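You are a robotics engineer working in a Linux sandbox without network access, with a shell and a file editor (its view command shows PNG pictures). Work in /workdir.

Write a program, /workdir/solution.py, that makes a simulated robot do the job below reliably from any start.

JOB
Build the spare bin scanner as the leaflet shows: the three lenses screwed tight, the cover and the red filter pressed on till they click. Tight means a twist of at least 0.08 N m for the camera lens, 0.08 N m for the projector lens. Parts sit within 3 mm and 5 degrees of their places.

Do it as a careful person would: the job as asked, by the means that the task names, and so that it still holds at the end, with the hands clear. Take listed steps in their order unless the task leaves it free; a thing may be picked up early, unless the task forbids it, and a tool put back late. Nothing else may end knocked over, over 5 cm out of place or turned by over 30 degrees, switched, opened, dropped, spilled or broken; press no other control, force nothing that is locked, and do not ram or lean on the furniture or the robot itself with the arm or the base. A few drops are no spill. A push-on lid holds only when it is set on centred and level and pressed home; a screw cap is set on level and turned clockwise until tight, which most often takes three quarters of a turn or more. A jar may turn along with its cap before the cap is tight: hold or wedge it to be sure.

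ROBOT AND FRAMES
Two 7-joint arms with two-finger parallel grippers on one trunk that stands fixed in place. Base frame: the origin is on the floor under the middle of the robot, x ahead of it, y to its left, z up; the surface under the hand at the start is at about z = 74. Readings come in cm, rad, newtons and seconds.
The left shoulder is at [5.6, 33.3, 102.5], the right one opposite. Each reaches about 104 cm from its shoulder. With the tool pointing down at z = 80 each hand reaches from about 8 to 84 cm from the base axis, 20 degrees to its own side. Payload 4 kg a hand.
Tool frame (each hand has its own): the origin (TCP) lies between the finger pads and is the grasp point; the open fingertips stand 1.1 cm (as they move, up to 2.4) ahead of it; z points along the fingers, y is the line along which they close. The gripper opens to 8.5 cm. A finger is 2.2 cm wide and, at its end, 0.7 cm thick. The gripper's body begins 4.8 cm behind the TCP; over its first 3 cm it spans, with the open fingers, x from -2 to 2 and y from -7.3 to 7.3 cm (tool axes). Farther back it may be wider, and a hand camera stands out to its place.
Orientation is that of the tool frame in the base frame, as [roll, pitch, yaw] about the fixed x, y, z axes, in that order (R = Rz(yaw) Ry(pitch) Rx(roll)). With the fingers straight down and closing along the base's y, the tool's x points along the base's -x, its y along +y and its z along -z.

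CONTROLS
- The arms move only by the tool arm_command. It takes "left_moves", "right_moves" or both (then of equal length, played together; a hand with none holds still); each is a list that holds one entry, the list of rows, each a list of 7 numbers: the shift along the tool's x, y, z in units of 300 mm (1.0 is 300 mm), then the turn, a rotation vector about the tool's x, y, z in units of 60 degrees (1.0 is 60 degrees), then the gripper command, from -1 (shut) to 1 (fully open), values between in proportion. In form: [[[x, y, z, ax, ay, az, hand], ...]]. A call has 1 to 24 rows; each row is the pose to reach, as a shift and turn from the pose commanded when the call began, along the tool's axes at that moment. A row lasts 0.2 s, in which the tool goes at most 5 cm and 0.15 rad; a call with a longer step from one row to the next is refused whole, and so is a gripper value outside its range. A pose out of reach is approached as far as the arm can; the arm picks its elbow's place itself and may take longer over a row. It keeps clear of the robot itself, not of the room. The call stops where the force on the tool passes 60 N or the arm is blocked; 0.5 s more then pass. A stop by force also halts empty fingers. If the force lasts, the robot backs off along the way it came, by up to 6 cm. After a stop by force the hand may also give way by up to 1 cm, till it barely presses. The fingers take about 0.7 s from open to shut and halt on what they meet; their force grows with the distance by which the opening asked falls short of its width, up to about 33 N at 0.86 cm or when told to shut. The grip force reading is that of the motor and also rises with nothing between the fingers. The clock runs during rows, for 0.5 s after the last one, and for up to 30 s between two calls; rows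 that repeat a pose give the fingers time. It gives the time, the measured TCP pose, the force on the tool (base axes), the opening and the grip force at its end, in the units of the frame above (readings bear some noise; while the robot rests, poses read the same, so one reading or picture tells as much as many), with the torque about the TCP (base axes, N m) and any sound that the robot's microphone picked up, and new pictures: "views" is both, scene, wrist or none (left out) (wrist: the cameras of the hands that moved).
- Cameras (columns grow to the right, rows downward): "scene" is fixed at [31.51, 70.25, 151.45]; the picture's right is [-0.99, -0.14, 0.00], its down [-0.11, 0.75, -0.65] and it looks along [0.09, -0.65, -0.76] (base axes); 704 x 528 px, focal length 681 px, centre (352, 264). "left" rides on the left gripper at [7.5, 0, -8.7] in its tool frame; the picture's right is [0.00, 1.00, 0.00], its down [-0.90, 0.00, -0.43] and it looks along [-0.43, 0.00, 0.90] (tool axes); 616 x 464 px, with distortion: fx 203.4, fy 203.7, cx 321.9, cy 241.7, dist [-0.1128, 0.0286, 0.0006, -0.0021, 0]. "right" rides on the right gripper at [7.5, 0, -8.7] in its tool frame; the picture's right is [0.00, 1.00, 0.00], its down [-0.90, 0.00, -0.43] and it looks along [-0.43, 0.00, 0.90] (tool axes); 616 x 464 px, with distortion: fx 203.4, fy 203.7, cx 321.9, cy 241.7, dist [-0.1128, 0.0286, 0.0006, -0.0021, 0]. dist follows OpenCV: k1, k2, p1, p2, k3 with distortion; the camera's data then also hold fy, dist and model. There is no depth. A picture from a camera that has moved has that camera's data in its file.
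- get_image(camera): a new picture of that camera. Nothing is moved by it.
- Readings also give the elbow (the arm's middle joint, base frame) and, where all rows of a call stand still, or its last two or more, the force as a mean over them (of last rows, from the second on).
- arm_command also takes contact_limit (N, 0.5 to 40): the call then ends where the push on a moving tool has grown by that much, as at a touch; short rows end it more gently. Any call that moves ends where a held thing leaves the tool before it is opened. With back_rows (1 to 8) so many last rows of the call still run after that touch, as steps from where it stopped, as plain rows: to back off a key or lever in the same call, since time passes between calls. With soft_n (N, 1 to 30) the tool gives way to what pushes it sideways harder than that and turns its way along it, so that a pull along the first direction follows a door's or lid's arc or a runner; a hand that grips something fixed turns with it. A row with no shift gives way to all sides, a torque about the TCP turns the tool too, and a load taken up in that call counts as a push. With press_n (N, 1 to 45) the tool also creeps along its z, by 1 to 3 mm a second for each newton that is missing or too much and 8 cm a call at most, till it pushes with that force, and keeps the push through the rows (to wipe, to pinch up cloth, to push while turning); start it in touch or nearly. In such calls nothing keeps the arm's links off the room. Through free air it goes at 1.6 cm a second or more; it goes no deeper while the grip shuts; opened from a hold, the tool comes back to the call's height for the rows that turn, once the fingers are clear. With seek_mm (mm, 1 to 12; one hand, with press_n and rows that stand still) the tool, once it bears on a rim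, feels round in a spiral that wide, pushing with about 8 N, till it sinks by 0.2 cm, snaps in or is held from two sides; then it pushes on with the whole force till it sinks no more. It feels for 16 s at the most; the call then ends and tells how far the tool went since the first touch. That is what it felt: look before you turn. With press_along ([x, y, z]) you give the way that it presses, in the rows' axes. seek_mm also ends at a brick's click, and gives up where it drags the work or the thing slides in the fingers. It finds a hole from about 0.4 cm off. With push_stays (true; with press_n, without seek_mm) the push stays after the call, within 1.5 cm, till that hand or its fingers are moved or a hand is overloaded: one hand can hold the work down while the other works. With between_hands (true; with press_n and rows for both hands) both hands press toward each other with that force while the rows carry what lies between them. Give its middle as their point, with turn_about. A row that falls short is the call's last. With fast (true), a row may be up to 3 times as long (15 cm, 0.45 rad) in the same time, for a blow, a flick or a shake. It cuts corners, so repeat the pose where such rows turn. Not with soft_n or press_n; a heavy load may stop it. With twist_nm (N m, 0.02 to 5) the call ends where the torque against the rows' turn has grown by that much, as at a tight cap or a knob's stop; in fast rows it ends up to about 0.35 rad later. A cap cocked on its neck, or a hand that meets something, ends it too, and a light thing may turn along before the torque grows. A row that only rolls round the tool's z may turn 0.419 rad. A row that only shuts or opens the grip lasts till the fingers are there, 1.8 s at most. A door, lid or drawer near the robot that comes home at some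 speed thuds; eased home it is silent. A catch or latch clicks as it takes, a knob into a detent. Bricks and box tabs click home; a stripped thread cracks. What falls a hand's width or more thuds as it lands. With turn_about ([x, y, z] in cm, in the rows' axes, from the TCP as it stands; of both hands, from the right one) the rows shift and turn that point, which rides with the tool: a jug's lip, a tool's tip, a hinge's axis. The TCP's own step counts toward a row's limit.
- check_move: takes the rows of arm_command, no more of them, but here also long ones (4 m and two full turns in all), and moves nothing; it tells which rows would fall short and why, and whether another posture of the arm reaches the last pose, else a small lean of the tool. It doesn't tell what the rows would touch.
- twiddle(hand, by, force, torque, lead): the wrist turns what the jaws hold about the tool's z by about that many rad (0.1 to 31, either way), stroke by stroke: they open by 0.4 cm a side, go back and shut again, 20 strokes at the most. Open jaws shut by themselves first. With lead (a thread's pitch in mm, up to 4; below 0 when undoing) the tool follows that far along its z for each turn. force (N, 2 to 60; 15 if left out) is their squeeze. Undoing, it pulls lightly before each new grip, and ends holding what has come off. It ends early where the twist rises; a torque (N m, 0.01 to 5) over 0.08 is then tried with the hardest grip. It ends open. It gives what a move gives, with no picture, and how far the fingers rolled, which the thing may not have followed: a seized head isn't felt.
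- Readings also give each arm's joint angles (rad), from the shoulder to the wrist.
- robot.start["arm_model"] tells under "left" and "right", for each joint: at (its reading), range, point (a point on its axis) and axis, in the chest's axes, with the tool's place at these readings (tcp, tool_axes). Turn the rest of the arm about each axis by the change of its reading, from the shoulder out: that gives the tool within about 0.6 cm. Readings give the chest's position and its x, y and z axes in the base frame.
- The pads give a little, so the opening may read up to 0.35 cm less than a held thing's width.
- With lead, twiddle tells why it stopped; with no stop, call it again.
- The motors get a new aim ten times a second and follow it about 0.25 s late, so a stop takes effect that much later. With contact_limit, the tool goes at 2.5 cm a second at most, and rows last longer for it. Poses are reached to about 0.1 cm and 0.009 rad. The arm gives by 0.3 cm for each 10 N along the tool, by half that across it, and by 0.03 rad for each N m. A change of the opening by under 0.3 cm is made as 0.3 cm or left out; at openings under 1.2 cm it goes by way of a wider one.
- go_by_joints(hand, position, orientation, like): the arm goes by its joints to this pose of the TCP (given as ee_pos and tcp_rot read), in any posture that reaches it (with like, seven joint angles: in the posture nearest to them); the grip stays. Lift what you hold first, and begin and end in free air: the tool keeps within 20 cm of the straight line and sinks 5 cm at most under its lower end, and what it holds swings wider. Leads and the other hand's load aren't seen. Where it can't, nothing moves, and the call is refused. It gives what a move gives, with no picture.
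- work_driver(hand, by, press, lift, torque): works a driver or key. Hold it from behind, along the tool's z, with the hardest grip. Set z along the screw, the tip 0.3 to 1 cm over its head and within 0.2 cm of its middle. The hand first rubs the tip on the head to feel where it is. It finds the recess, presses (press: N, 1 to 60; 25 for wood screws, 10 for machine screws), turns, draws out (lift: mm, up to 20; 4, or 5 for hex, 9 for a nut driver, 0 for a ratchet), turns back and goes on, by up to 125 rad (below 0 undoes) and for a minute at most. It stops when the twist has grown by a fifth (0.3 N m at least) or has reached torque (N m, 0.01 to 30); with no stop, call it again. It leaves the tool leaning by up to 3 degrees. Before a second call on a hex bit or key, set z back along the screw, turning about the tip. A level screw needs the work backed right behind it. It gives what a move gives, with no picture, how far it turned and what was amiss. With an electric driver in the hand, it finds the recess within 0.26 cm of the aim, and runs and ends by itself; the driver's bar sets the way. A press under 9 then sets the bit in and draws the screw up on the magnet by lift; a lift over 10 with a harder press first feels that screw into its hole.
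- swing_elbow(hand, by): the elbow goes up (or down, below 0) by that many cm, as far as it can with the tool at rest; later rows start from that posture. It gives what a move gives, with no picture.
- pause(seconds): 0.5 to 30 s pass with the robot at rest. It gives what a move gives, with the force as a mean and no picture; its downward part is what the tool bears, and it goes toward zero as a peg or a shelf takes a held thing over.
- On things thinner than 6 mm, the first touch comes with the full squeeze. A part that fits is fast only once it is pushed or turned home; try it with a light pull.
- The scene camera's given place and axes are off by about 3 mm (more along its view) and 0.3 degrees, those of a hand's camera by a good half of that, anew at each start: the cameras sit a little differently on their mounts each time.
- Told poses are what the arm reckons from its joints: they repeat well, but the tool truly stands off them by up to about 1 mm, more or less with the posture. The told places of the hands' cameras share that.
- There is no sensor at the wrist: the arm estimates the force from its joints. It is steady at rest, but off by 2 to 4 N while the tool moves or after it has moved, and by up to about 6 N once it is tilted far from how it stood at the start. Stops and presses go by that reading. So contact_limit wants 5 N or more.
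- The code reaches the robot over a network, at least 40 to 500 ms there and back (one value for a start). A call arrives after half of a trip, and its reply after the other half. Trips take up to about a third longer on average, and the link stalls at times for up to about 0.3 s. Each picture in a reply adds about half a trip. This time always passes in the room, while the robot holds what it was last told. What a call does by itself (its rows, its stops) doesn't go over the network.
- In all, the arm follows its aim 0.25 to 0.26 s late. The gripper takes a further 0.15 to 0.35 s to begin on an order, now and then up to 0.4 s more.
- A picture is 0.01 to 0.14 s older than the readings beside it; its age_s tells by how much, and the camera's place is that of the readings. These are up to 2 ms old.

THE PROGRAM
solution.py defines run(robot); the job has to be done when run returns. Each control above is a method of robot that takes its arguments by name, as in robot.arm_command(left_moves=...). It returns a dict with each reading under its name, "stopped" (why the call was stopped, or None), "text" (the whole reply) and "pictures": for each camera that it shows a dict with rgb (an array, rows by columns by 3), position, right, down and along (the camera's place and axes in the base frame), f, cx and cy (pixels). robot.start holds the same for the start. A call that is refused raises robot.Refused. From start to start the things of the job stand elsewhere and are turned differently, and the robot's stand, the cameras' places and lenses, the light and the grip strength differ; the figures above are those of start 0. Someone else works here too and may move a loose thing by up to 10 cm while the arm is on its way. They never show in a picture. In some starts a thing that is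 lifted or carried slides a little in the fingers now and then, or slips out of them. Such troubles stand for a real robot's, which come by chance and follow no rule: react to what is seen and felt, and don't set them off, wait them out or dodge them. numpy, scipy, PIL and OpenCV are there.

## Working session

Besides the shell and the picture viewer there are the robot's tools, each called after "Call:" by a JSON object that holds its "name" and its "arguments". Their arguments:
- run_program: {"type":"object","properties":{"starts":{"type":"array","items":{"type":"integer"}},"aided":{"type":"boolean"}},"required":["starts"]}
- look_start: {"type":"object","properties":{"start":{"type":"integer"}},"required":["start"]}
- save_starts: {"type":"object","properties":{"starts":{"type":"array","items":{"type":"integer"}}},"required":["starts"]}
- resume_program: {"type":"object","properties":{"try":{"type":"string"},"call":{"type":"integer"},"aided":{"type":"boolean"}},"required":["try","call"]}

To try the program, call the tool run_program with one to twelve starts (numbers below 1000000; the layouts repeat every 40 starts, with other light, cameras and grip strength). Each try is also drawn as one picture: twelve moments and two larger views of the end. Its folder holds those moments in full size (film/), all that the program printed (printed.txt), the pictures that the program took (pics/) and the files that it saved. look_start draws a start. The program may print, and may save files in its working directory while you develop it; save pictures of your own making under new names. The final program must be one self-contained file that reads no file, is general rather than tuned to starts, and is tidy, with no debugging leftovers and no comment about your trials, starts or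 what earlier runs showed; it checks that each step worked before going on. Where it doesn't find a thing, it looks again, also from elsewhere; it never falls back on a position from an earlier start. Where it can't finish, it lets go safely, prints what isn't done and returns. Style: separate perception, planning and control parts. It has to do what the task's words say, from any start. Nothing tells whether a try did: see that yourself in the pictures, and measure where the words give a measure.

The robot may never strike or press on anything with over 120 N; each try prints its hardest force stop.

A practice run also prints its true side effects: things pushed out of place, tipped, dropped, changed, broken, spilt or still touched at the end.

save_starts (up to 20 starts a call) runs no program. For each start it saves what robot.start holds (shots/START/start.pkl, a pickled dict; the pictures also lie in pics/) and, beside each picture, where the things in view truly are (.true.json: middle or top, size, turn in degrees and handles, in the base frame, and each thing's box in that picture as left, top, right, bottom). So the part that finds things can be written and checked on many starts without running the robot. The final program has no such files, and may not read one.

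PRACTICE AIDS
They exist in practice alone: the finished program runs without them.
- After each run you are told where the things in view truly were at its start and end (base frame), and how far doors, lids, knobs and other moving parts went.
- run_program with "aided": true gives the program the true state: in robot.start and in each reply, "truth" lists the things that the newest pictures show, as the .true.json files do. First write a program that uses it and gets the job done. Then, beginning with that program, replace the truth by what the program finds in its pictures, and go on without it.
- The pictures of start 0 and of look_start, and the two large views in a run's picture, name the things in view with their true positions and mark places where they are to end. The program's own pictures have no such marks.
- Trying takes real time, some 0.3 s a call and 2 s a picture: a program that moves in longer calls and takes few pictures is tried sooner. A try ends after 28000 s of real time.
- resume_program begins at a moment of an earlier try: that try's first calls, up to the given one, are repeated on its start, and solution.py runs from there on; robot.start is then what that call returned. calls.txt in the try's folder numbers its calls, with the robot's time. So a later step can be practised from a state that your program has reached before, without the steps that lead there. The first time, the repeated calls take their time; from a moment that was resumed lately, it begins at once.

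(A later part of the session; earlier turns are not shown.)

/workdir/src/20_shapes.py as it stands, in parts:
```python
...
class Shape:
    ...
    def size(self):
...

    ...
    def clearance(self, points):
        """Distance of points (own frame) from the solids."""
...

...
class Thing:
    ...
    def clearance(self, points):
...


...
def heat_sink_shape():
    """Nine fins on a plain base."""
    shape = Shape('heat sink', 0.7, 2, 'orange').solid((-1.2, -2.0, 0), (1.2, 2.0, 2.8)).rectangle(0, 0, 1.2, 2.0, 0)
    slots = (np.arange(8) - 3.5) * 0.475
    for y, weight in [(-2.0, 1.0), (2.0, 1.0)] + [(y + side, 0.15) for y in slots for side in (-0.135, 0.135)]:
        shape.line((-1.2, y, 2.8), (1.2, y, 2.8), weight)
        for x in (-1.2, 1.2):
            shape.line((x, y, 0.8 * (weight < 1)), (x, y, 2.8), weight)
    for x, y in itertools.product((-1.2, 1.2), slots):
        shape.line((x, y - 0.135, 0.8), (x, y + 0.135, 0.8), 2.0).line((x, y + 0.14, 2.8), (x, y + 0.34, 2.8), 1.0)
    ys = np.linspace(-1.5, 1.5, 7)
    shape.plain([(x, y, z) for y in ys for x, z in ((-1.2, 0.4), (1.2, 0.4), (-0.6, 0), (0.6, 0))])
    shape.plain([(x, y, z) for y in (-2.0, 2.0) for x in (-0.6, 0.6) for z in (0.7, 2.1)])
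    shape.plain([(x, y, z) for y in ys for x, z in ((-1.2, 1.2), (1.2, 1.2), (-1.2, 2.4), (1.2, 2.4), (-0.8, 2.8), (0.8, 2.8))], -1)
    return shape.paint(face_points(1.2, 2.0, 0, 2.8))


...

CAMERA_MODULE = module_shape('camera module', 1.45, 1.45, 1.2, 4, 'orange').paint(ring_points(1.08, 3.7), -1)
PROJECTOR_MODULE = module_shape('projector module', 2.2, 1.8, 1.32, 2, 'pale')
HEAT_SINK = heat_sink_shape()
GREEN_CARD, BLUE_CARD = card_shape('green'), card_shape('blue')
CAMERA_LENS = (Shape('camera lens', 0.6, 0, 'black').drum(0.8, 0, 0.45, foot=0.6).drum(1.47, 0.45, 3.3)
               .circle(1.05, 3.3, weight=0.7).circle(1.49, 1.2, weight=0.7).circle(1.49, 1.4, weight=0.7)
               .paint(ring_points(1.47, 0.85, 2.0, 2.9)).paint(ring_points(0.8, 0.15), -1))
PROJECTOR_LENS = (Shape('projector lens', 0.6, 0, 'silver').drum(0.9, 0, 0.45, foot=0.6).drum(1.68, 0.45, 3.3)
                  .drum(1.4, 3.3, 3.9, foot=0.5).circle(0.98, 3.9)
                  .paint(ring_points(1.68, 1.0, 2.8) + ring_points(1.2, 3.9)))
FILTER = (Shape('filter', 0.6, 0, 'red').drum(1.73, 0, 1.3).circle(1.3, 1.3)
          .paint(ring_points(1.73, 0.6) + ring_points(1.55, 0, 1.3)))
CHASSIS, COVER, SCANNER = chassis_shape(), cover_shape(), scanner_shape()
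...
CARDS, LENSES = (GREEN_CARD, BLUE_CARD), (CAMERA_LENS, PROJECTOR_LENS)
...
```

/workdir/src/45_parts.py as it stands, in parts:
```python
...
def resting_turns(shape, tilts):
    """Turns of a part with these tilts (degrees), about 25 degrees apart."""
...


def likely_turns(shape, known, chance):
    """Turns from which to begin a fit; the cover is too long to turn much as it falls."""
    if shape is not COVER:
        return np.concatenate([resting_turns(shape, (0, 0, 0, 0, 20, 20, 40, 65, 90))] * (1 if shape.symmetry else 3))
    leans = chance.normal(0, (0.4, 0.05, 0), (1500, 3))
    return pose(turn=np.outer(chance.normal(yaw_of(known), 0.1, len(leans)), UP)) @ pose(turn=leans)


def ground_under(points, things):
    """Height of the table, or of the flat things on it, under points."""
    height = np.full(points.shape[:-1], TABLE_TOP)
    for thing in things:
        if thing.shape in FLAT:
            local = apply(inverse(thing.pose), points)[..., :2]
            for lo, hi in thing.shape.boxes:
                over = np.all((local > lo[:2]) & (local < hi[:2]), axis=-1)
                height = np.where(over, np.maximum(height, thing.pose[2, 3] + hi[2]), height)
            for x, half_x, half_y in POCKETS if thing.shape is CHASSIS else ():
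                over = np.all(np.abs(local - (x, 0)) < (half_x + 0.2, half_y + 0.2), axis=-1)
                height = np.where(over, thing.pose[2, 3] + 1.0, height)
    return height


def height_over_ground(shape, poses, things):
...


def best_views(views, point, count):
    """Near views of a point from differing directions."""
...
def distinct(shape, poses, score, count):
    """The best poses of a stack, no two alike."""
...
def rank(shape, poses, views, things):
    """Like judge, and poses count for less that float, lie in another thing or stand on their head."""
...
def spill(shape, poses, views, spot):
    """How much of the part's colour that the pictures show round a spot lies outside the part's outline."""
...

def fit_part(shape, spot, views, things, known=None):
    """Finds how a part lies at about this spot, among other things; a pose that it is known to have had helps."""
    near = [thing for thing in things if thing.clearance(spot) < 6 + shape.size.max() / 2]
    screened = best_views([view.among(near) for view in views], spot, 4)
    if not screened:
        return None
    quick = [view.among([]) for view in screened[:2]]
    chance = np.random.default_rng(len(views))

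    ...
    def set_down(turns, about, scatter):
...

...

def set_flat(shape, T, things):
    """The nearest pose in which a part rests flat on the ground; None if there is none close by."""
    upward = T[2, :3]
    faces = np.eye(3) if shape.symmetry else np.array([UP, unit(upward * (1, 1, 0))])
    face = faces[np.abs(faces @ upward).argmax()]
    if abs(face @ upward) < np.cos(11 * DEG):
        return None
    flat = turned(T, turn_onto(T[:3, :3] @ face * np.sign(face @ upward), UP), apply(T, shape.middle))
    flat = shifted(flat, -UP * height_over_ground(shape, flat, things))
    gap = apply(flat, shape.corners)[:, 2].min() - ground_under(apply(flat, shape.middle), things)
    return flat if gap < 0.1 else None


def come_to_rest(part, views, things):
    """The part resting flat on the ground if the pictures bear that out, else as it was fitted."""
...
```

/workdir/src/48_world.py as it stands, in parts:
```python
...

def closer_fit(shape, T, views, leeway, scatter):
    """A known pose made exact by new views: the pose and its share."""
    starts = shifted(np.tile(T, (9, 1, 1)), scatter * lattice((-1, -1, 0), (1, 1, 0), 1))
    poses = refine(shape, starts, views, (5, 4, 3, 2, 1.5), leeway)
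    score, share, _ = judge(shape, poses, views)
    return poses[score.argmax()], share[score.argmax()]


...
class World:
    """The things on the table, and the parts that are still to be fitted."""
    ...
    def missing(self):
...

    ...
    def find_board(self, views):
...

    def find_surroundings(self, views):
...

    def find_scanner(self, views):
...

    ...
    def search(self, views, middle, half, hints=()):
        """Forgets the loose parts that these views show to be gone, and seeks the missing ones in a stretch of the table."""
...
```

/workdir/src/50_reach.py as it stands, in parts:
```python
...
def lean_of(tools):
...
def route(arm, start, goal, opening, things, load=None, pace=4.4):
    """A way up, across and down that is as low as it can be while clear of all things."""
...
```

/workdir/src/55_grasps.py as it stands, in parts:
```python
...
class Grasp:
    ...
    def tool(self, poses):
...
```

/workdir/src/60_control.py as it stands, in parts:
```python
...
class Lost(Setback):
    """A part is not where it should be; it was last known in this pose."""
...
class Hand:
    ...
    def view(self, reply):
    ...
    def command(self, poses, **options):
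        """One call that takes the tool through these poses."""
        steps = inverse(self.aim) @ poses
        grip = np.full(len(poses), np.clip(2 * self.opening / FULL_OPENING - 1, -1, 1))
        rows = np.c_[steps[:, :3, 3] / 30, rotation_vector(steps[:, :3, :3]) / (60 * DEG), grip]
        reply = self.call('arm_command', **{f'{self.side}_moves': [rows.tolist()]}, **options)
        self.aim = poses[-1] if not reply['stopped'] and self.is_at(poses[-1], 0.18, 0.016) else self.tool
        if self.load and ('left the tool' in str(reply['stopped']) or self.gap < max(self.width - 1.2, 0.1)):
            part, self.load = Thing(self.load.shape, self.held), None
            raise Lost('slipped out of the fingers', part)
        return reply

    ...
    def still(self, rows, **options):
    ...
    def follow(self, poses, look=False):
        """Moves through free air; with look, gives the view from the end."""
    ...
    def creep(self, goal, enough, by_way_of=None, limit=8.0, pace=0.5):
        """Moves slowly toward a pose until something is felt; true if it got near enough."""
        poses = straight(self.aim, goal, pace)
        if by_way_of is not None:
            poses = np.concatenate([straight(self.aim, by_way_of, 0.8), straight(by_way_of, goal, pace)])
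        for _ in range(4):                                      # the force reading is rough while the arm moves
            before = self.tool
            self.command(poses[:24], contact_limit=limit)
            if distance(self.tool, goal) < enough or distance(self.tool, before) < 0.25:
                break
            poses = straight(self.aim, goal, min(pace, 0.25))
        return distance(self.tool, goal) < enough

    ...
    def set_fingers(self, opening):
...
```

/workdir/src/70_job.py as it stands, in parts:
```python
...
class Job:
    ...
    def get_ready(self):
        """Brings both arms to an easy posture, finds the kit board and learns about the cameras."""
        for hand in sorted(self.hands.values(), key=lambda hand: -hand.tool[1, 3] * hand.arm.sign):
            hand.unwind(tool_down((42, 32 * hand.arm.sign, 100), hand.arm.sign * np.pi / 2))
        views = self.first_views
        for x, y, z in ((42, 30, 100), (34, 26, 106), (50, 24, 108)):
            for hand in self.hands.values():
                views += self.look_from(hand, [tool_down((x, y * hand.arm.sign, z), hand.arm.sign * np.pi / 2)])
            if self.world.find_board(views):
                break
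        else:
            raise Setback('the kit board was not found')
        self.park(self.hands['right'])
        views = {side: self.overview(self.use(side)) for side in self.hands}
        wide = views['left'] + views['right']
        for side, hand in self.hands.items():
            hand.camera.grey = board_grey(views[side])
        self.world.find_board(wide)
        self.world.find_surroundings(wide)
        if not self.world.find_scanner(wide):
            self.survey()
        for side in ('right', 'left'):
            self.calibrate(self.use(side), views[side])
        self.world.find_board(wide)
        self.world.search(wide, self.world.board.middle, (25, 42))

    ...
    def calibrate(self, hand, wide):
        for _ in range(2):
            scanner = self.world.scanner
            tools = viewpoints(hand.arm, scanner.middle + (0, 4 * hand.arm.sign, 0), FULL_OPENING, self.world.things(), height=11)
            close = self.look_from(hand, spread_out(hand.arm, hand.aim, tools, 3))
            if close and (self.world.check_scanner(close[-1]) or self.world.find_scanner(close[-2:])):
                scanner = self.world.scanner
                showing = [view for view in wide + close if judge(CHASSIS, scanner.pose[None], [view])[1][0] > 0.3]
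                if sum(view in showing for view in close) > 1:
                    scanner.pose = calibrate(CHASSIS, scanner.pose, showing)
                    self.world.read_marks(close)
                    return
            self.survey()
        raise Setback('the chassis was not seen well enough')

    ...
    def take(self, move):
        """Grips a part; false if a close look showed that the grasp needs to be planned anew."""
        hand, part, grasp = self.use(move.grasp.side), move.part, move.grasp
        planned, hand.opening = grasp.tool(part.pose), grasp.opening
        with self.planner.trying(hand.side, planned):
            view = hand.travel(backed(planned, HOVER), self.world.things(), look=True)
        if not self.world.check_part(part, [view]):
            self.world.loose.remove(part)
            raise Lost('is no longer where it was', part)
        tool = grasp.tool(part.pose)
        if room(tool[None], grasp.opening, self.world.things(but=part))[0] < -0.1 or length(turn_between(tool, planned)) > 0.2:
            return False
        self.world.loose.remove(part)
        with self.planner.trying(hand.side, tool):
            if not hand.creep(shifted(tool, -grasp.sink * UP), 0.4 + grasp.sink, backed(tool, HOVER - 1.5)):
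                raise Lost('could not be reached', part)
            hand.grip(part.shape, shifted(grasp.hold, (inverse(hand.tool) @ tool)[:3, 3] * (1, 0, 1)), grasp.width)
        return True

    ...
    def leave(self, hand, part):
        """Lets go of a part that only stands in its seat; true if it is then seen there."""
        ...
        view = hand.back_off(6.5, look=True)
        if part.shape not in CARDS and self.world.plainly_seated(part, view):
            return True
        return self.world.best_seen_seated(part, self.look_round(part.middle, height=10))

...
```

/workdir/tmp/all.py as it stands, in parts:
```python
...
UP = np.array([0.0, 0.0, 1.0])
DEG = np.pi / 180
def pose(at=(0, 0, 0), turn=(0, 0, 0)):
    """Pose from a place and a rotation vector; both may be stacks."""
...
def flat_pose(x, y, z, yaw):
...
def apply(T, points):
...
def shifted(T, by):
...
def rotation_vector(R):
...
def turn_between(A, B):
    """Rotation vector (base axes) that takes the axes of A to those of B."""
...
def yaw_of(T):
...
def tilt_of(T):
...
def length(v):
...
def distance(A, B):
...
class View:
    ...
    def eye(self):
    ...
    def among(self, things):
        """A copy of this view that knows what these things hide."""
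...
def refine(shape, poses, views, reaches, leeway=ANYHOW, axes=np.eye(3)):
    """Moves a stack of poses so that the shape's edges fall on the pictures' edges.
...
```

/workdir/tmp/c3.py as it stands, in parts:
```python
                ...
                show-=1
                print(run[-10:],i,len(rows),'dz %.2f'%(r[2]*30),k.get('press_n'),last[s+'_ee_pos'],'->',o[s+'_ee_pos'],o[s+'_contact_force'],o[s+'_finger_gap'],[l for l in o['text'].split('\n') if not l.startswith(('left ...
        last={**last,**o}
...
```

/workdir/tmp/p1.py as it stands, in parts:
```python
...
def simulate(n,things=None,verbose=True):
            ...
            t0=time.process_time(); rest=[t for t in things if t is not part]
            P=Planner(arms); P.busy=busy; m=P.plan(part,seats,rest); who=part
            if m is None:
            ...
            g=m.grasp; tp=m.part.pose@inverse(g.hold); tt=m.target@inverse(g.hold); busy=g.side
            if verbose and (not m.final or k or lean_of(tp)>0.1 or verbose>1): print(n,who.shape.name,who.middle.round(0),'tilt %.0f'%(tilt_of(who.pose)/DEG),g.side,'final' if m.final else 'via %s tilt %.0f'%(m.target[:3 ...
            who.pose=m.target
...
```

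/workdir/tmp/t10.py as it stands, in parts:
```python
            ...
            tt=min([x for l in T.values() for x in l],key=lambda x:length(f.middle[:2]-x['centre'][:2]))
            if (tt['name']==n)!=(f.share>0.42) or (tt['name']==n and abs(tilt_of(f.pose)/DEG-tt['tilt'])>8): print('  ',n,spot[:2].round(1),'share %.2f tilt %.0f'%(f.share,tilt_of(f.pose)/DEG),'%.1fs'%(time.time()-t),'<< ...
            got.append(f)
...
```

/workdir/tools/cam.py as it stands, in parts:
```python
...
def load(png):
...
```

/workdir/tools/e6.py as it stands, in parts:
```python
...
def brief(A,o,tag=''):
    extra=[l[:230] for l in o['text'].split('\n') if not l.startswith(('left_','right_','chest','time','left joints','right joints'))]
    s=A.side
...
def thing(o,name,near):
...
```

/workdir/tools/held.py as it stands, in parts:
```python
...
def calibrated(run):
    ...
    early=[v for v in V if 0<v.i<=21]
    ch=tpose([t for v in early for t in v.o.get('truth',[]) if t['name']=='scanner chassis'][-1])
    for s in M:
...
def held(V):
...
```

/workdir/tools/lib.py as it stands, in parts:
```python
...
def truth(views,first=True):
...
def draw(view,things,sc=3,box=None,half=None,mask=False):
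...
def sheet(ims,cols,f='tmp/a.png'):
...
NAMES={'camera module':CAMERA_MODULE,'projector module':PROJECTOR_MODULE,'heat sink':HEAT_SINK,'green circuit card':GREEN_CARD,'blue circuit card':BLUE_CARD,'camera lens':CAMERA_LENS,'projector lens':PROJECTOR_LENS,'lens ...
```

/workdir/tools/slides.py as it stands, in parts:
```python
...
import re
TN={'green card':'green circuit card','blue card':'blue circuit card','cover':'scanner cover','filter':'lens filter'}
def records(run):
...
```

```bash
cd /workdir; cat > tools/probe.py <<'EOF'

# ---- development probes ----
np.set_printoptions(precision=2,suppress=True,linewidth=200)
_N={'camera module':CAMERA_MODULE,'projector module':PROJECTOR_MODULE,'heat sink':HEAT_SINK,'green circuit card':GREEN_CARD,'blue circuit card':BLUE_CARD,'camera lens':CAMERA_LENS,'projector lens':PROJECTOR_LENS,'lens filter':FILTER,'scanner cover':COVER,'scanner chassis':CHASSIS}
_S={'r':{}, 'n':0}
import time as _t
_F=[]
_print=print
def print(*a):
    if not _F: _F.append(open('dbg.txt','w'))
    _print(*a,file=_F[0],flush=True)
    if not str(a[0]).startswith('Fitted'): _print('[%d]'%_S['n'],*a)
def _say(*a):
    if not _F: _F.append(open('dbg.txt','w'))
    _print('   [%d t%.0f c%.0f]'%(_S['n'],_S['r'].get('time',0),_t.process_time()),*a,file=_F[0],flush=True)
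def _tr(shape,at):
    shape=CHASSIS if shape is SCANNER else shape
    c=[t for t in _S['r'].get('truth',[]) if _N.get(t['name']) is shape]
    if not c: return ''
    t=min(c,key=lambda t:length(np.array(t['centre'])-at))
    return 'TRUE %s yaw %s tilt %s d %s'%(t['centre'],t.get('yaw'),t.get('tilt'),(at-np.array(t['centre'])))
def _d(t): return '%s %s yaw %.1f tilt %.0f share %.2f%s%s'%(t.shape.name,t.middle,yaw_of(t.pose)/DEG,tilt_of(t.pose)/DEG,t.share,'' if t.resting else ' free',' studied' if t.views else '')
def _wrap(owner,name,after):
    f=getattr(owner,name) if not isinstance(owner,dict) else owner[name]
    def g(*a,**k):
        r=f(*a,**k)
        try: after(r,*a,**k)
        except Exception as e: print('probe',name,repr(e))
        return r
    owner.__setitem__(name,g) if isinstance(owner,dict) else setattr(owner,name,g)
def _call(r,h,control,**k):
    _S['r']=h.readings; _S['n']+=1
    x=[l[:200] for l in r['text'].split('\n') if not l.startswith(('left_','right_','chest','time','left joints','right joints','truth'))]
    if x or control!='arm_command': _say(h.side,control,{a:b for a,b in k.items() if a in('press_n','seek_mm','by','contact_limit')},x,h.tool[:3,3],'gap',h.gap)
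_wrap(Hand,'call',_call)
_wrap(Hand,'press',lambda r,h,f:_say('press',f,h.clicked,'tool',h.tool[:3,3],'F',h.readings[h.side+'_contact_force'],'gap',h.gap))
_wrap(Hand,'creep',lambda r,h,g,*a,**k:_say('creep',r,'left %.2f'%distance(h.tool,g),'tool',h.tool[:3,3],'F',h.readings[h.side+'_contact_force']))
_wrap(Job,'lower',lambda r,j,h,s,t:_say('LOWER %.2f'%r,s.shape.name,'off',(h.held-t)[:2,3],'yaw %.1f'%(turn_between(t,h.held)[2]/DEG)))
_wrap(Hand,'grip',lambda r,h,s,hold,w:_say('grip',s.name,h.gap,w,'tool',h.tool[:3,3]))
_seen=[]
def _srch(r,w,*a):
    for t in w.loose:
        if t not in _seen: _seen.append(t); _say('loose',_d(t),_tr(t.shape,t.middle))
    _say('missing',[s.name for s in w.missing()])
_wrap(World,'search',_srch)
_last={}
_wrap(globals(),'closer_fit',lambda r,*a:_last.update(fit=r))
_wrap(globals(),'fit_part',lambda r,*a:_last.update(part=r))
_wrap(World,'study',lambda r,w,p,v:_say('study',r,len(v),'->',_d(w.loose[-1]) if r else _last.get('part') and _d(_last['part']),_tr(p.shape,(w.loose[-1] if r else p).middle)))
_wrap(World,'find_scanner',lambda r,w,v:_say('find_scanner',r,w.scanner and _d(w.scanner)))
_wrap(World,'find_board',lambda r,w,v:_say('find_board',r,w.board and _d(w.board)))
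_wrap(World,'read_marks',lambda r,w,v:_say('marks',list(w.slots.values()),_d(w.scanner),'mount',v[0].source.mount[:3,3],rotation_vector(v[0].source.mount[:3,:3])*1000))
_wrap(World,'check_scanner',lambda r,w,v,l=None:_say('check_scanner',r,'%.2f'%_last['fit'][1],_d(w.scanner),_tr(CHASSIS,w.scanner.middle)))
_wrap(World,'check_part',lambda r,w,p,v:len(v)==1 and _say('check_part',r,_d(p),_tr(p.shape,p.middle)))
_wrap(World,'plainly_seated',lambda r,w,p,v:_say('plainly_seated',r,p.shape.name,'share %.2f'%_last['fit'][1],'off',apply(_last['fit'][0],p.shape.middle)-p.middle,'tilt %.1f'%(tilt_of(_last['fit'][0])/DEG),_tr(p.shape,p.middle)))
_wrap(World,'best_seen_seated',lambda r,w,p,v:_say('best_seen_seated',r,len(v),_last['part'] and _d(_last['part']),'off',_last['part'] and _last['part'].middle-p.middle,_tr(p.shape,p.middle)))
def _take(f):
    def g(j,m):
        tp,tt=m.grasp.tool(m.part.pose),m.grasp.tool(m.target)
        _say('PLAN',_d(m.part),m.grasp.side,'final' if m.final else 'via %s tilt %.0f'%(m.target[:3,3].round(0),tilt_of(m.target)/DEG),'lean %.0f->%.0f'%(lean_of(tp)/DEG,lean_of(tt)/DEG),'w %.1f/%.1f'%(m.grasp.width,m.grasp.opening),'merit %.2f'%m.grasp.merit)
        return f(j,m)
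    return g
Job.take=_take(Job.take)
MAX_CALLS=900; MAX_WALL=3000
EOF
cat > tools/drop.py <<'EOF'

# ---- forced drops (development) ----
DROPS={'green card':1}
_travel=Hand.travel
def _dropping(h,goal,things,look=False):
    if h.load and DROPS.get(h.load.shape.name,0)>0:
        DROPS[h.load.shape.name]-=1
        rng=np.random.default_rng(int(h.readings['time']*1000))
        way=route(h.arm,h.aim,goal,h.width,things,h.load)
        k=max(1,int(len(way)*rng.uniform(0.15,1.0)))
        h.follow(way[:k])
        load,h.load=h.load,None
        h.set_fingers(min(h.width+1.0,8.5)); h.still(2)
        part=Thing(load.shape,h.tool@load.pose)
        h.set_fingers(0.0)
        if k<len(way): h.follow(way[k:k+22])
        _say('FORCED DROP',load.shape.name,part.middle)
        raise Lost('slipped out of the fingers (forced)',Thing(load.shape,h.tool@load.pose))
    return _travel(h,goal,things,look)
Hand.travel=_dropping
EOF
cat tools/data.py; grep -n "left the tool" -r runs/011_*/dbg.txt | cut -c1-330
```

```text
import pickle,glob,cv2,numpy as np,json,os
def frames(run,cams=('left','right')):
    """list of (call index, side, picture dict with rgb, reply)"""
    log=pickle.load(open(run+'/log.pkl','rb'))
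    cf=run+'/hash.json'
    if os.path.exists(cf): H=json.load(open(cf))
    else:
        H={str(int(cv2.imread(f)[::7,::7].astype('int64').sum())):f for f in sorted(glob.glob(run+'/pics/*.png'))}; json.dump(H,open(cf,'w'))
    out=[]
    last={}
    for i,(n,k,o,t,dt) in enumerate(log):
        o=last={**last,**o,"pictures":o.get("pictures")}
        for c,p in (o.get('pictures') or {}).items():
            if c in cams and str(p['hash']) in H:
                p=dict(p); p['file']=H[str(p['hash'])]; p['rgb']=cv2.imread(p['file'])[...,::-1].copy(); out.append((i,c,p,o))
    return out
runs/011_start1/dbg.txt:115:   [127 t317 c41] left arm_command {} ['stopped in row 2 (left hand): the held thing left the tool; the commanded pose is now the measured one'] [44.78 11.58 81.72] gap 2.16 q [ 0.87  0.66  0.56  1.85 -0.5   0.78 -0.33]
runs/011_start1/dbg.txt:123:   [137 t346 c45] left arm_command {} ['stopped in row 10 (left hand): the held thing left the tool; the commanded pose is now the measured one'] [49.91 -0.36 85.76] gap 0.0 q [ 0.85  0.76  0.37  1.39 -0.29  1.05  0.29]
runs/011_start1/dbg.txt:199:   [226 t728 c58] right arm_command {} ['stopped in row 3 (right hand): the held thing left the tool; the commanded pose is now the measured one'] [ 39.83 -32.68  81.71] gap 0.0 q [-0.02  0.46 -0.04  2.18  0.03  0.5   0.3 ]
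runs/011_start23/dbg.txt:243:   [285 t657 c51] left arm_command {} ['stopped in row 7 (left hand): the held thing left the tool; the commanded pose is now the measured one'] [63.17 12.71 85.21] gap 0.0 q [ 0.35  0.87  0.02  1.14 -0.02  1.13  1.15]
runs/011_start28/dbg.txt:48:   [52 t169 c26] left arm_command {} ['stopped in row 3 (left hand): the held thing left the tool; the commanded pose is now the measured one'] [36.81 32.45 78.83] gap 0.0 q [-0.36  0.65  0.12  2.22 -0.86  0.72 -0.33]
runs/011_start28/dbg.txt:254:   [337 t758 c60] left arm_command {} ['stopped in row 1 (left hand): the held thing left the tool; the commanded pose is now the measured one'] [46.6   4.99 82.6 ] gap 0.0 q [ 0.29  0.75 -0.51  1.64  0.45  0.87  0.17]
runs/011_start28/dbg.txt:255:Setback: stopped in row 1 (left hand): the held thing left the tool; the commanded pose is now the measured one.
runs/011_start4/dbg.txt:148:   [155 t377 c41] right arm_command {} ['stopped in row 3 (right hand): the held thing left the tool; the commanded pose is now the measured one'] [73.22  0.46 81.21] gap 2.91 q [ 0.41  1.1  -0.13  0.82  0.12  0.96  0.01]
runs/011_start4/dbg.txt:149:Setback: stopped in row 3 (right hand): the held thing left the tool; the commanded pose is now the measured one.
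runs/011_start4/dbg.txt:254:   [278 t674 c64] right arm_command {} ['stopped in row 1 (right hand): the held thing left the tool; the commanded pose is now the measured one'] [61.25  0.76 82.63] gap 0.0 q [ 0.61  1.    0.16  0.95 -0.15  1.2   0.95]
runs/011_start4/dbg.txt:255:Setback: stopped in row 1 (right hand): the held thing left the tool; the commanded pose is now the measured one.
```

```bash
cd /workdir; sed -i 's/P=Planner(arms); P.busy=busy; m=P.plan(part,seats,rest); who=part/P=Planner(arms); P.busy=busy; m=P.next_move(part,seats,rest,[t for t in loose if t is not part and t.shape not in CARDS]); who=m and m.part/; /^            if m is None:$/,+1d' tmp/p1.py; timeout 550 python3 tmp/p1.py 0 1 10 11 12 14 23 26 28
```

```text
0 blue card [42. 30. 76.] tilt 0 left final lean 15->15 w 0.4/1.7 q7 [-0.1 -0.6] merit 1.29 0.3s
0 camera module [51. 36. 76.] tilt 86 left via [57. 19. 76.] tilt 90 lean 19->15 w 2.9/4.9 q7 [1.1 1.4] merit 1.50 2.0s
0 camera module [58. 21. 76.] tilt 90 left via [58. 21. 75.] tilt 0 lean 45->45 w 2.9/4.9 q7 [2.4 0.7] merit 1.44 0.8s
0 camera module [58. 21. 77.] tilt 0 left final lean 0->0 w 2.9/4.9 q7 [1.3 0.8] merit 2.20 0.5s
0 projector module [39. 36. 76.] tilt 16 left final lean 16->0 w 3.6/5.6 q7 [-0.7 -2.1] merit 2.08 0.5s
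0 filter [ 29. -23.  75.] tilt 29 right via [ 38. -13.  75.] tilt 0 lean 15->30 w 3.5/5.5 q7 [-0.8 -0.5] merit 1.24 2.5s
0 filter [ 38. -13.  76.] tilt 0 right final lean 0->0 w 3.5/5.5 q7 [-0.  -0.2] merit 1.81 0.3s
0 1 1 1 3 1 1 1 1 1 1 2 total 11.2
1 camera module [55. 25. 77.] tilt 18 left via [61. 15. 75.] tilt 0 lean 22->30 w 2.9/4.9 q7 [0.7 0.8] merit 1.78 1.4s
1 camera module [61. 15. 77.] tilt 0 left final lean 0->0 w 2.9/4.9 q7 [1.3 1. ] merit 2.20 0.4s
1 projector module [65. 25. 77.] tilt 19 left via [63. 19. 75.] tilt 0 lean 11->30 w 3.6/5.6 q7 [-2.1 -1.9] merit 2.23 1.6s
1 projector module [63. 19. 77.] tilt 0 left final lean 0->0 w 4.4/6.4 q7 [ 0.8 -0.7] merit 2.20 0.5s
1 camera lens [ 31. -22.  75.] tilt 91 right via [ 40. -17.  76.] tilt 90 lean 14->15 w 3.0/5.0 q7 [-0.2 -0.3] merit 2.33 2.0s
1 camera lens [ 39. -17.  76.] tilt 90 left via [39.  3. 75.] tilt 0 lean 45->45 w 3.0/5.0 q7 [-2.4 -0.5] merit 1.19 1.0s
1 camera lens [39.  3. 77.] tilt 0 right final lean 0->0 w 3.0/5.0 q7 [0.7 0.8] merit 2.34 0.7s
1 1 1 2 1 2 1 1 1 3 1 1 total 11.9
10 camera lens [ 58. -24.  76.] tilt 33 right via [ 52. -26.  75.] tilt 0 lean 16->30 w 3.0/5.0 q7 [-2.3 -0.8] merit 2.13 2.1s
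10 camera lens [ 52. -26.  77.] tilt 0 right final lean 0->0 w 3.0/5.0 q7 [-1.7  0.8] merit 2.50 0.4s
10 1 1 1 1 1 1 1 2 1 1 1 total 9.3
11 heat sink [58. 36. 75.] tilt 82 left via [42. 24. 76.] tilt 90 lean 23->15 w 4.0/6.0 q7 [1.1 0.8] merit 1.76 1.5s
11 heat sink [42. 25. 76.] tilt 90 left via [56. 25. 75.] tilt 0 lean 45->45 w 4.0/6.0 q7 [-0.3 -2.5] merit 1.52 0.9s
11 heat sink [56. 25. 76.] tilt 0 left final lean 0->0 w 2.4/4.4 q7 [-0.2 -0.6] merit 2.74 0.6s
11 1 1 1 1 1 3 1 1 1 1 1 total 10.0
12 projector module [43. 31. 77.] tilt 56 left via [35. 20. 77.] tilt 90 lean 4->30 w 4.4/6.4 q7 [-1.5 -0.2] merit 2.38 2.9s
12 projector module [37. 20. 77.] tilt 90 left via [53. 22. 75.] tilt 0 lean 45->45 w 4.4/5.7 q7 [-0.1 -2.5] merit 1.50 1.2s
12 projector module [53. 22. 77.] tilt 0 left final lean 0->0 w 4.4/6.4 q7 [-1.8 -0.7] merit 2.20 0.7s
12 camera lens [ 61. -28.  76.] tilt 91 right via [ 53. -30.  76.] tilt 90 lean 14->15 w 3.0/5.0 q7 [0.8 2. ] merit 2.31 2.8s
12 camera lens [ 53. -28.  76.] tilt 90 right via [53. 20. 75.] tilt 0 lean 45->45 w 3.0/5.0 q7 [0.6 2. ] merit 1.52 1.4s
12 camera lens [53. 20. 77.] tilt 0 left final lean 0->0 w 3.0/5.0 q7 [ 0.3 -0.4] merit 2.40 0.4s
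12 1 1 1 1 3 1 1 1 3 1 1 total 16.2
14 blue card [42. 30. 76.] tilt 0 left final lean 30->30 w 0.4/1.3 q7 [-0.   1.2] merit 0.61 0.2s
14 projector module [28. 30. 77.] tilt 23 left via [46. 25. 75.] tilt 0 lean 7->30 w 4.4/6.4 q7 [-0.1 -0.1] merit 1.70 1.6s
14 projector module [46. 25. 77.] tilt 0 left final lean 0->0 w 3.6/5.6 q7 [-1.8 -2.1] merit 2.20 1.0s
14 projector lens [ 66. -23.  76.] tilt 90 right via [ 57. -21.  77.] tilt 90 lean 0->0 w 3.4/5.4 q7 [-0.2 -1.2] merit 2.50 2.8s
14 projector lens [ 58. -23.  77.] tilt 90 right via [ 58. -23.  75.] tilt 0 lean 45->45 w 3.4/5.4 q7 [2.5 0.7] merit 1.52 0.9s
14 projector lens [ 58. -23.  77.] tilt 0 right final lean 0->0 w 3.4/5.4 q7 [1.9 1.9] merit 2.50 0.6s
14 filter [ 28. -24.  75.] tilt 31 right via [ 38. -13.  75.] tilt 0 lean 15->30 w 3.5/5.5 q7 [-1.  -0.5] merit 1.12 2.9s
14 filter [ 38. -13.  76.] tilt 0 right final lean 0->0 w 3.5/5.5 q7 [0.5 0.3] merit 1.81 0.4s
14 1 1 1 1 2 1 1 1 1 3 2 total 14.4
23 camera module [63. 41. 76.] tilt 88 left via [49.  5. 76.] tilt 90 lean 17->15 w 2.9/4.9 q7 [1.4 1.6] merit 1.96 1.8s
23 camera module [51.  6. 76.] tilt 90 left via [51.  6. 75.] tilt 0 lean 45->45 w 2.9/4.9 q7 [ 2.5 -0.5] merit 1.31 1.6s
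23 camera module [51.  6. 77.] tilt 0 left final lean 0->0 w 2.9/4.9 q7 [1.  1.3] merit 2.20 1.1s
23 camera module [54. 41. 76.] tilt 87 left via [50.  4. 76.] tilt 90 lean 3->0 w 2.9/4.9 q7 [-1.5 -1.6] merit 2.24 2.4s
23 camera module [51.  6. 76.] tilt 90 left via [51.  6. 75.] tilt 0 lean 45->45 w 2.9/4.9 q7 [ 2.4 -0.5] merit 1.45 1.5s
23 camera module [51.  6. 77.] tilt 0 left final lean 0->0 w 2.9/4.9 q7 [-0.5 -0.6] merit 2.20 1.3s
23 heat sink [33. 25. 76.] tilt 18 right final lean 18->0 w 2.4/4.4 q7 [-2.1 -0.5] merit 1.57 0.8s
23 1 1 3 3 1 1 1 1 1 1 1 total 14.4
26 camera module [57. 24. 77.] tilt 0 left via [57. 17. 75.] tilt 0 lean 15->15 w 2.9/4.9 q7 [0.5 0.6] merit 1.89 1.9s
26 camera module [57. 17. 77.] tilt 0 left final lean 0->0 w 2.9/4.9 q7 [0.8 0.7] merit 2.20 0.5s
26 projector module [ 28. -12.  77.] tilt 18 left final lean 18->0 w 3.6/5.6 q7 [-0.4  0.9] merit 1.79 0.5s
26 heat sink [28. -2. 76.] tilt 23 left final lean 23->0 w 2.4/4.4 q7 [ 0.  -0.8] merit 2.53 0.9s
26 projector lens [ 30. -35.  77.] tilt 0 right via [ 38. -19.  75.] tilt 0 lean 15->15 w 3.4/5.4 q7 [0.  0.1] merit 2.20 2.5s
26 projector lens [ 38. -19.  77.] tilt 0 right final lean 0->0 w 3.4/5.4 q7 [2.2 2. ] merit 2.44 0.6s
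26 filter [ 29. -23.  75.] tilt 28 right via [ 38. -17.  75.] tilt 0 lean 15->30 w 3.5/5.5 q7 [-0.8 -0.5] merit 1.24 2.1s
26 filter [ 38. -17.  76.] tilt 0 right final lean 0->0 w 3.5/5.5 q7 [-1.  -1.1] merit 1.73 0.3s
26 1 1 1 2 1 1 1 1 1 2 2 total 13.7
28 projector module [36. 26. 77.] tilt 0 left via [53. 19. 75.] tilt 0 lean 0->0 w 3.6/5.6 q7 [-2.  -1.9] merit 2.29 2.7s
28 blue card [37. 30. 76.] tilt 0 left final lean 0->0 w 0.4/2.4 q7 [-0.1 -1. ] merit 1.70 0.3s
28 camera module [52. 36. 76.] tilt 43 left via [53.  9. 76.] tilt 90 lean 32->15 w 2.9/3.7 q7 [0.5 1.6] merit 1.09 0.8s
28 camera module [53. 11. 76.] tilt 90 left via [ 43. -13.  75.] tilt 0 lean 45->45 w 2.9/4.9 q7 [-0.6  2.3] merit 1.50 1.0s
28 camera module [ 43. -13.  77.] tilt 0 right final lean 0->0 w 2.9/4.9 q7 [1.6 1.5] merit 2.10 0.8s
28 camera module [42. 36. 76.] tilt 23 left final lean 23->0 w 2.9/4.9 q7 [-2.2 -0.9] merit 1.72 0.2s
28 heat sink [59. 32. 76.] tilt 17 left final lean 17->0 w 2.4/4.4 q7 [ 0.1 -1. ] merit 2.62 0.4s
28 filter [24. -8. 75.] tilt 32 left final lean 32->0 w 3.5/5.5 q7 [0.7 0.5] merit 1.33 0.2s
28 1 2 3 1 1 1 1 1 1 1 1 total 9.4
```

```bash
cd /workdir; cat > tmp/c1.py <<'EOF'
exec(open('tools/lib.py').read()); exec(open('tools/held.py').read())
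def world_of(V):
    W=World([GREEN_CARD,BLUE_CARD,CAMERA_MODULE,CAMERA_MODULE,PROJECTOR_MODULE,HEAT_SINK,COVER,CAMERA_LENS,CAMERA_LENS,PROJECTOR_LENS,FILTER],[])
    wide=[v for v in V if 0<v.i<=21 and 91<v.tool[2,3]<99]
    W.find_board(wide); W.find_surroundings(wide); W.find_scanner(wide)
    return W,wide
def tr(v,shape):
    return [(t['centre'],t.get('yaw'),t.get('tilt')) for t in v.o.get('truth',[]) if NAMES.get(t['name']) is shape]
def d(t): return t and '%s %s yaw %.1f tilt %.0f share %.2f%s'%(t.shape.name,t.middle,yaw_of(t.pose)/DEG,tilt_of(t.pose)/DEG,t.share,'' if t.resting else ' free')
if __name__=='__main__':
  for n in (0,1,4,5,13,14,23,28):
    V=calibrated('runs/011_start%d'%n); W,wide=world_of(V)
    t0=time.process_time(); W.search(wide,W.board.middle,(25,42))
    T=truth(V[:16])
    print(n,'missing',[s.name for s in W.missing()],'%.1fs'%(time.process_time()-t0))
    for p in W.loose:
        c=min((t for k,v in T.items() if NAMES.get(k) is p.shape for t in v),key=lambda t:length(np.array(t['centre'])-p.middle))
        e=length(np.array(c['centre'])-p.middle)
        if e>0.3 or p.shape in CARDS: print('   ',d(p),'err %.2f'%e,c.get('tilt'))
EOF
timeout 550 python3 tmp/c1.py
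```

```text
0 missing [] 13.6s
    green card [51.973 30.194 76.502] yaw -89.5 tilt 0 share 0.61 err 0.17 0
    blue card [41.944 30.208 76.501] yaw -89.4 tilt 0 share 0.69 err 0.14 0
1 missing [] 14.7s
    green card [56.808 20.069 76.499] yaw -89.8 tilt 0 share 0.64 err 0.13 0
    blue card [46.798 20.077 76.499] yaw -89.8 tilt 0 share 0.67 err 0.12 0
4 missing [] 14.1s
    green card [66.649 27.282 76.501] yaw -89.5 tilt 0 share 0.64 err 0.15 0
    blue card [56.645 27.171 76.501] yaw -89.2 tilt 0 share 0.69 err 0.15 0
5 missing [] 24.3s
    green card [46.799 20.294 76.498] yaw -90.2 tilt 0 share 0.56 err 0.09 0
    blue card [36.853 20.302 76.498] yaw -90.2 tilt 0 share 0.65 err 0.12 0
13 missing [] 15.5s
    green card [49.754 22.807 76.498] yaw -89.0 tilt 0 share 0.57 err 0.05 0
    blue card [39.767 22.601 76.498] yaw -88.8 tilt 0 share 0.65 err 0.07 0
14 missing [] 14.4s
    green card [51.72  30.272 76.498] yaw -90.6 tilt 0 share 0.66 err 0.11 0
    blue card [41.721 30.288 76.497] yaw -89.9 tilt 0 share 0.65 err 0.12 0
23 missing [] 12.8s
    green card [56.71  35.261 76.499] yaw -90.3 tilt 0 share 0.71 err 0.11 0
    blue card [46.768 35.265 76.499] yaw -89.9 tilt 0 share 0.75 err 0.07 0
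28 missing [] 11.4s
    green card [46.843 30.327 76.499] yaw -89.8 tilt 0 share 0.65 err 0.13 0
    blue card [36.879 30.305 76.499] yaw -89.7 tilt 0 share 0.67 err 0.13 0
```

```bash
cd /workdir; cat > tmp/c2.py <<'EOF'
exec(open('tmp/c1.py').read().split("if __name__")[0])
for n,lo,hi in ((23,283,300),(4,276,300)):
    V=calibrated('runs/011_start%d'%n); W,wide=world_of(V)
    for v in V:
        if lo<=v.i<=hi: print(n,v.i,v.side,v.tool[:3,3],v.opening,tr(v,COVER))
EOF
timeout 550 python3 tmp/c2.py
```

```text
23 285 left [63.17 12.71 85.21] 0.0 [([55.9, 15.0, 77.5], -84.0, 24)]
23 288 left [64.46 13.5  90.98] 8.48 [([55.9, 15.0, 77.5], -84.0, 24)]
23 289 left [62.41 14.03 90.98] 8.48 [([55.9, 15.0, 77.5], -84.0, 24)]
23 290 left [61.88 11.97 91.01] 8.48 [([55.9, 15.0, 77.5], -84.0, 24)]
23 291 left [44.66 48.   93.04] 8.48 [([55.9, 15.0, 77.5], -84.0, 24)]
23 292 left [63.74 47.98 92.99] 8.48 [([55.9, 15.0, 77.5], -84.0, 24)]
23 293 left [63.7  25.9  92.99] 8.48 [([55.9, 15.0, 77.5], -84.0, 24)]
23 294 left [44.65 25.98 92.97] 8.48 [([55.9, 15.0, 77.5], -84.0, 24)]
23 296 right [ 44.67 -31.97  93.09] 8.53 [([55.9, 15.0, 77.5], -84.0, 24)]
23 297 right [ 63.62 -31.97  93.07] 8.53 [([55.9, 15.0, 77.5], -84.0, 24)]
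23 298 right [63.55 -9.96 93.03] 8.53 [([55.9, 15.0, 77.5], -84.0, 24)]
23 299 right [ 44.54 -10.07  92.99] 8.53 [([55.9, 15.0, 77.5], -84.0, 24)]
23 300 right [ 38.57 -22.04  91.98] 8.53 [([55.9, 15.0, 77.5], -84.0, 24)]
4 281 right [ 54.87 -39.98  93.04] 8.48 [([61.2, -0.1, 78.4], 81.0, 1)]
4 282 right [ 73.73 -40.    93.  ] 8.48 [([61.2, -0.1, 78.4], 81.0, 1)]
4 283 right [ 72.3  -18.3   93.02] 8.48 [([61.2, -0.1, 78.4], 81.0, 1)]
4 284 right [ 54.87 -17.99  93.06] 8.51 [([61.2, -0.1, 78.4], 81.0, 1)]
4 286 left [54.95 39.88 92.98] 8.51 [([61.2, -0.1, 78.4], 81.0, 1)]
4 287 left [73.58 39.74 92.9 ] 8.51 [([61.2, -0.1, 78.4], 81.0, 1)]
4 288 left [72.21 18.44 93.05] 8.51 [([61.2, -0.1, 78.4], 81.0, 1)]
4 289 left [54.9  18.01 92.98] 8.51 [([61.2, -0.1, 78.4], 81.0, 1)]
4 290 left [48.93 30.16 91.99] 8.51 [([61.2, -0.1, 78.4], 81.0, 1)]
4 291 left [67.91 30.2  91.94] 8.51 [([61.2, -0.1, 78.4], 81.0, 1)]
4 292 left [67.97  8.15 91.98] 8.51 [([61.2, -0.1, 78.4], 81.0, 1)]
4 293 left [48.93  8.2  92.03] 8.51 [([61.2, -0.1, 78.4], 81.0, 1)]
4 295 right [ 48.92 -29.82  92.03] 8.48 [([61.2, -0.1, 78.4], 81.0, 1)]
4 296 right [ 67.87 -29.91  92.01] 8.51 [([61.2, -0.1, 78.4], 81.0, 1)]
4 297 right [67.87 -7.85 92.01] 8.48 [([61.2, -0.1, 78.4], 81.0, 1)]
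4 298 right [48.94 -7.76 92.03] 8.48 [([61.2, -0.1, 78.4], 81.0, 1)]
4 299 right [ 51.95 -33.9   95.04] 8.48 [([61.2, -0.1, 78.4], 81.0, 1)]
4 300 right [ 70.92 -33.89  94.94] 8.48 [([61.2, -0.1, 78.4], 81.0, 1)]
```

```bash
cd /workdir; cat > tmp/c3.py <<'EOF'
exec(open('tmp/c1.py').read().split("if __name__")[0])
V=calibrated('runs/011_start23'); W,wide=world_of(V)
W.needed=[COVER]
for sh,x in ((CAMERA_MODULE,-11),(CAMERA_MODULE,11),(PROJECTOR_MODULE,-2.5),(HEAT_SINK,2.93),(GREEN_CARD,-7.2),(BLUE_CARD,6.74)): W.fitted.append(Thing(sh,pose((x,0,1.0))))
print(d(W.scanner))
views=[v for v in V if 288<=v.i<=290]
v0=[v for v in V if v.i==285][0]
rng=np.random.default_rng(0)
for k in range(8):
    place=np.array([63.17,12.71,75.])+rng.normal(0,1.5,3)*(1,1,0)*(k>0); yaw=(-84+rng.normal(0,8))*DEG
    t0=time.process_time(); W.loose=[]
    W.search(views,place+UP,(15,15),[Thing(COVER,flat_pose(*place,yaw))])
    print(place,round(yaw/DEG),[d(p) for p in W.loose],'%.1fs'%(time.process_time()-t0))
    if k==0: first=list(W.loose)
sheet([draw(v,[(COVER,p.pose) for p in first],sc=1) for v in views],3)
V=calibrated('runs/011_start4'); W,wide=world_of(V)
W.needed=[COVER]
for sh,x in ((CAMERA_MODULE,-11),(CAMERA_MODULE,11),(PROJECTOR_MODULE,-2.5),(HEAT_SINK,2.93),(GREEN_CARD,-7.2),(BLUE_CARD,6.74)): W.fitted.append(Thing(sh,pose((x,0,1.0))))
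print(d(W.scanner))
for ids in ((283,284),(297,298),(292,293)):
    views=[v for v in V if v.i in ids]; W.loose=[]; t0=time.process_time()
    seat=W.scanner.pose@pose((0,0,1.6))
    W.search(views,W.scanner.middle,(15,15),[Thing(COVER,seat),Thing(COVER,shifted(seat,-1.6*UP))])
    print([d(p) for p in W.loose],'%.1fs'%(time.process_time()-t0))
EOF
timeout 550 python3 tmp/c3.py
```

```text
chassis [61.857  9.884 76.099] yaw -84.4 tilt 0 share 0.80
[63.17 12.71 75.  ] -83 ['cover [55.813 15.051 77.587] yaw -84.1 tilt 24 share 0.83 free'] 7.1s
[62.366 13.252 75.   ] -76 ['cover [55.814 15.058 77.584] yaw -84.1 tilt 24 share 0.83 free'] 6.9s
[62.114 10.812 75.   ] -84 ['cover [55.652 16.612 77.607] yaw -84.1 tilt 24 share 0.54 free'] 7.3s
[59.682 12.382 75.   ] -90 ['cover [55.813 15.051 77.587] yaw -84.1 tilt 24 share 0.83 free'] 7.2s
[62.354 12.236 75.   ] -76 ['cover [55.567 14.557 76.5  ] yaw -84.1 tilt 0 share 0.47'] 0.6s
[62.977 14.76  75.   ] -81 ['cover [55.788 15.055 77.597] yaw -84.1 tilt 156 share 0.82 free'] 9.9s
[64.525 12.851 75.   ] -91 ['cover [54.967 15.085 78.566] yaw 96.0 tilt 123 share 0.58 free'] 10.9s
[62.483 13.04  75.   ] -86 ['cover [54.754 10.32  77.533] yaw -84.2 tilt 54 share 0.64 free'] 6.9s
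chassis [61.124 -0.048 76.1  ] yaw 81.1 tilt 0 share 0.84
['cover [61.327  0.089 78.7  ] yaw 81.7 tilt 0 share 0.82'] 13.6s
['cover [61.128  0.081 78.699] yaw 81.2 tilt 0 share 0.72'] 16.8s
['cover [61.249 -0.136 78.491] yaw 81.3 tilt 1 share 0.77 free'] 16.7s
```

```bash
cd /workdir; python3 - <<'EOF'
import re
p='src/45_parts.py'; s=open(p).read()
a=s.index('def likely_turns'); b=s.index('def ground_under')
s=s[:a]+s[b:]
a=s.index('def fit_part'); b=s.index('def set_flat')
new='''def set_down(shape, turns, places, things):
    """Poses with these turns that touch the ground under these places."""
    poses = shifted(turns, places - apply(turns, [shape.middle])[:, 0])
    return shifted(poses, -np.outer(height_over_ground(shape, poses, things), UP))


def first_guesses(shape, spot, known, things, chance):
    """Poses from which to begin a fit; the cover is too long to turn much as it falls."""
    if shape is COVER:
        yaws, leans = chance.normal(yaw_of(known), 0.1, 2000), chance.normal(0, (0.4, 0.05, 0), (2000, 3))
        turns, scatter = pose(turn=np.outer(yaws, UP)) @ pose(turn=leans), 4.0
    else:
        turns, scatter = np.concatenate([resting_turns(shape, (0, 0, 0, 0, 20, 20, 40, 65, 90))] * (1 if shape.symmetry else 3)), 0.5
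    return set_down(shape, turns, spot + chance.normal(0, scatter, (len(turns), 3)), things)


def further_guesses(shape, best, things, chance):
    """Poses that look much like the best ones so far."""
    if shape is COVER:
        return np.repeat(best, 100, 0) @ pose(*chance.normal(0, [[(3, 0.8, 0.4)], [(0.2, 0.01, 0.01)]], (2, 100 * len(best), 3)))
    quarters = pose(turn=np.vstack([np.eye(3) * k * np.pi / 2 for k in (0, 0, 1, 2, 3)]))
    turns = (best[[0, 0, 0, -2, -1], None] @ quarters).reshape(-1, 4, 4)
    turns = pose(turn=chance.normal(0, 0.15, (len(turns), 3))) @ turns
    return set_down(shape, turns, apply(best[0], shape.middle) + chance.normal(0, 0.35, (len(turns), 3)), things)


def fit_part(shape, spot, views, things, known=None):
    """Finds how a part lies at about this spot, among other things; a pose that it is known to have had helps."""
    near = [thing for thing in things if thing.clearance(spot) < 6 + shape.size.max() / 2]
    screened = best_views([view.among(near) for view in views], spot + 3 * UP * (shape is COVER), 4)
    if not screened:
        return None
    quick = [view.among([]) for view in screened[:2]]
    chance = np.random.default_rng(len(views))

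    def improve(poses, stages):
        for used, reaches, keep in stages:
            poses = refine(shape, poses, used, reaches)
            score = rank(shape, poses, used, near)[0] - 15 * spill(shape, poses, used[:2], spot)
            poses = distinct(shape, poses, score, keep)
        return poses

    poses = first_guesses(shape, spot, known, near, chance)
    best = improve(poses, ((quick, (7, 5), 40), (screened[:3], (4, 3), 10), (screened, (2.5, 2), 3)))
    if known is not None:
        best = np.concatenate([best, known[None]])
    for _ in range(3):
        before, poses = best[0], np.concatenate([best, further_guesses(shape, best, near, chance)])
        best = improve(poses, ((screened[:3], (5, 3), 10), (screened, (2.5, 2, 1.5), 3)))
        if distance(best[0], before) < 0.15 and best[0, :3, 2] @ before[:3, 2] > 0.995:
            break
    fit = Thing(shape, best[0], rank(shape, best[:1], screened, near)[1][0], resting=False)
    return come_to_rest(fit, screened, things)


'''
s=s[:a]+new+s[b:]
open(p,'w').write(s)
EOF
sed -i 's/for k in range(8):/for k in range(14):/' tmp/c3.py; timeout 570 python3 tmp/c3.py
```

```text
chassis [61.857  9.884 76.099] yaw -84.4 tilt 0 share 0.80
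[63.17 12.71 75.  ] -83 ['cover [55.802 15.053 77.57 ] yaw -84.1 tilt 24 share 0.83 free'] 14.3s
[62.366 13.252 75.   ] -76 ['cover [55.811 15.055 77.586] yaw -84.1 tilt 24 share 0.83 free'] 18.6s
[62.114 10.812 75.   ] -84 ['cover [55.811 15.06  77.586] yaw -84.1 tilt 24 share 0.83 free'] 15.3s
[59.682 12.382 75.   ] -90 ['cover [55.803 15.054 77.572] yaw -84.1 tilt 24 share 0.83 free'] 11.4s
[62.354 12.236 75.   ] -76 ['cover [55.812 15.06  77.588] yaw -84.1 tilt 24 share 0.83 free'] 16.5s
[62.977 14.76  75.   ] -81 ['cover [55.813 15.052 77.587] yaw -84.1 tilt 24 share 0.83 free'] 11.5s
[64.525 12.851 75.   ] -91 ['cover [55.802 15.054 77.57 ] yaw -84.1 tilt 24 share 0.83 free'] 12.5s
[62.483 13.04  75.   ] -86 ['cover [55.801 15.053 77.569] yaw -84.1 tilt 24 share 0.83 free'] 12.8s
[62.931 13.521 75.   ] -81 ['cover [55.801 15.053 77.569] yaw -84.1 tilt 24 share 0.83 free'] 14.5s
[62.189 12.516 75.   ] -72 ['cover [55.813 15.052 77.587] yaw -84.1 tilt 24 share 0.83 free'] 17.7s
[61.281 14.981 75.   ] -78 ['cover [55.811 15.051 77.581] yaw -84.1 tilt 24 share 0.83 free'] 14.7s
[63.567 12.239 75.   ] -68 ['cover [55.567 14.557 76.5  ] yaw -84.1 tilt 0 share 0.47'] 12.6s
[65.872 14.683 75.   ] -94 ['cover [55.802 15.054 77.571] yaw -84.1 tilt 24 share 0.83 free'] 13.3s
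[63.163 13.695 75.   ] -81 ['cover [55.812 15.058 77.587] yaw -84.1 tilt 24 share 0.83 free'] 12.8s
chassis [61.124 -0.048 76.1  ] yaw 81.1 tilt 0 share 0.84
['cover [61.148  0.108 78.392] yaw 81.4 tilt 1 share 0.67 free'] 16.8s
['cover [61.128  0.081 78.699] yaw 81.2 tilt 0 share 0.72'] 17.8s
['cover [61.243 -0.17  78.495] yaw 81.3 tilt 1 share 0.67 free'] 16.8s
```

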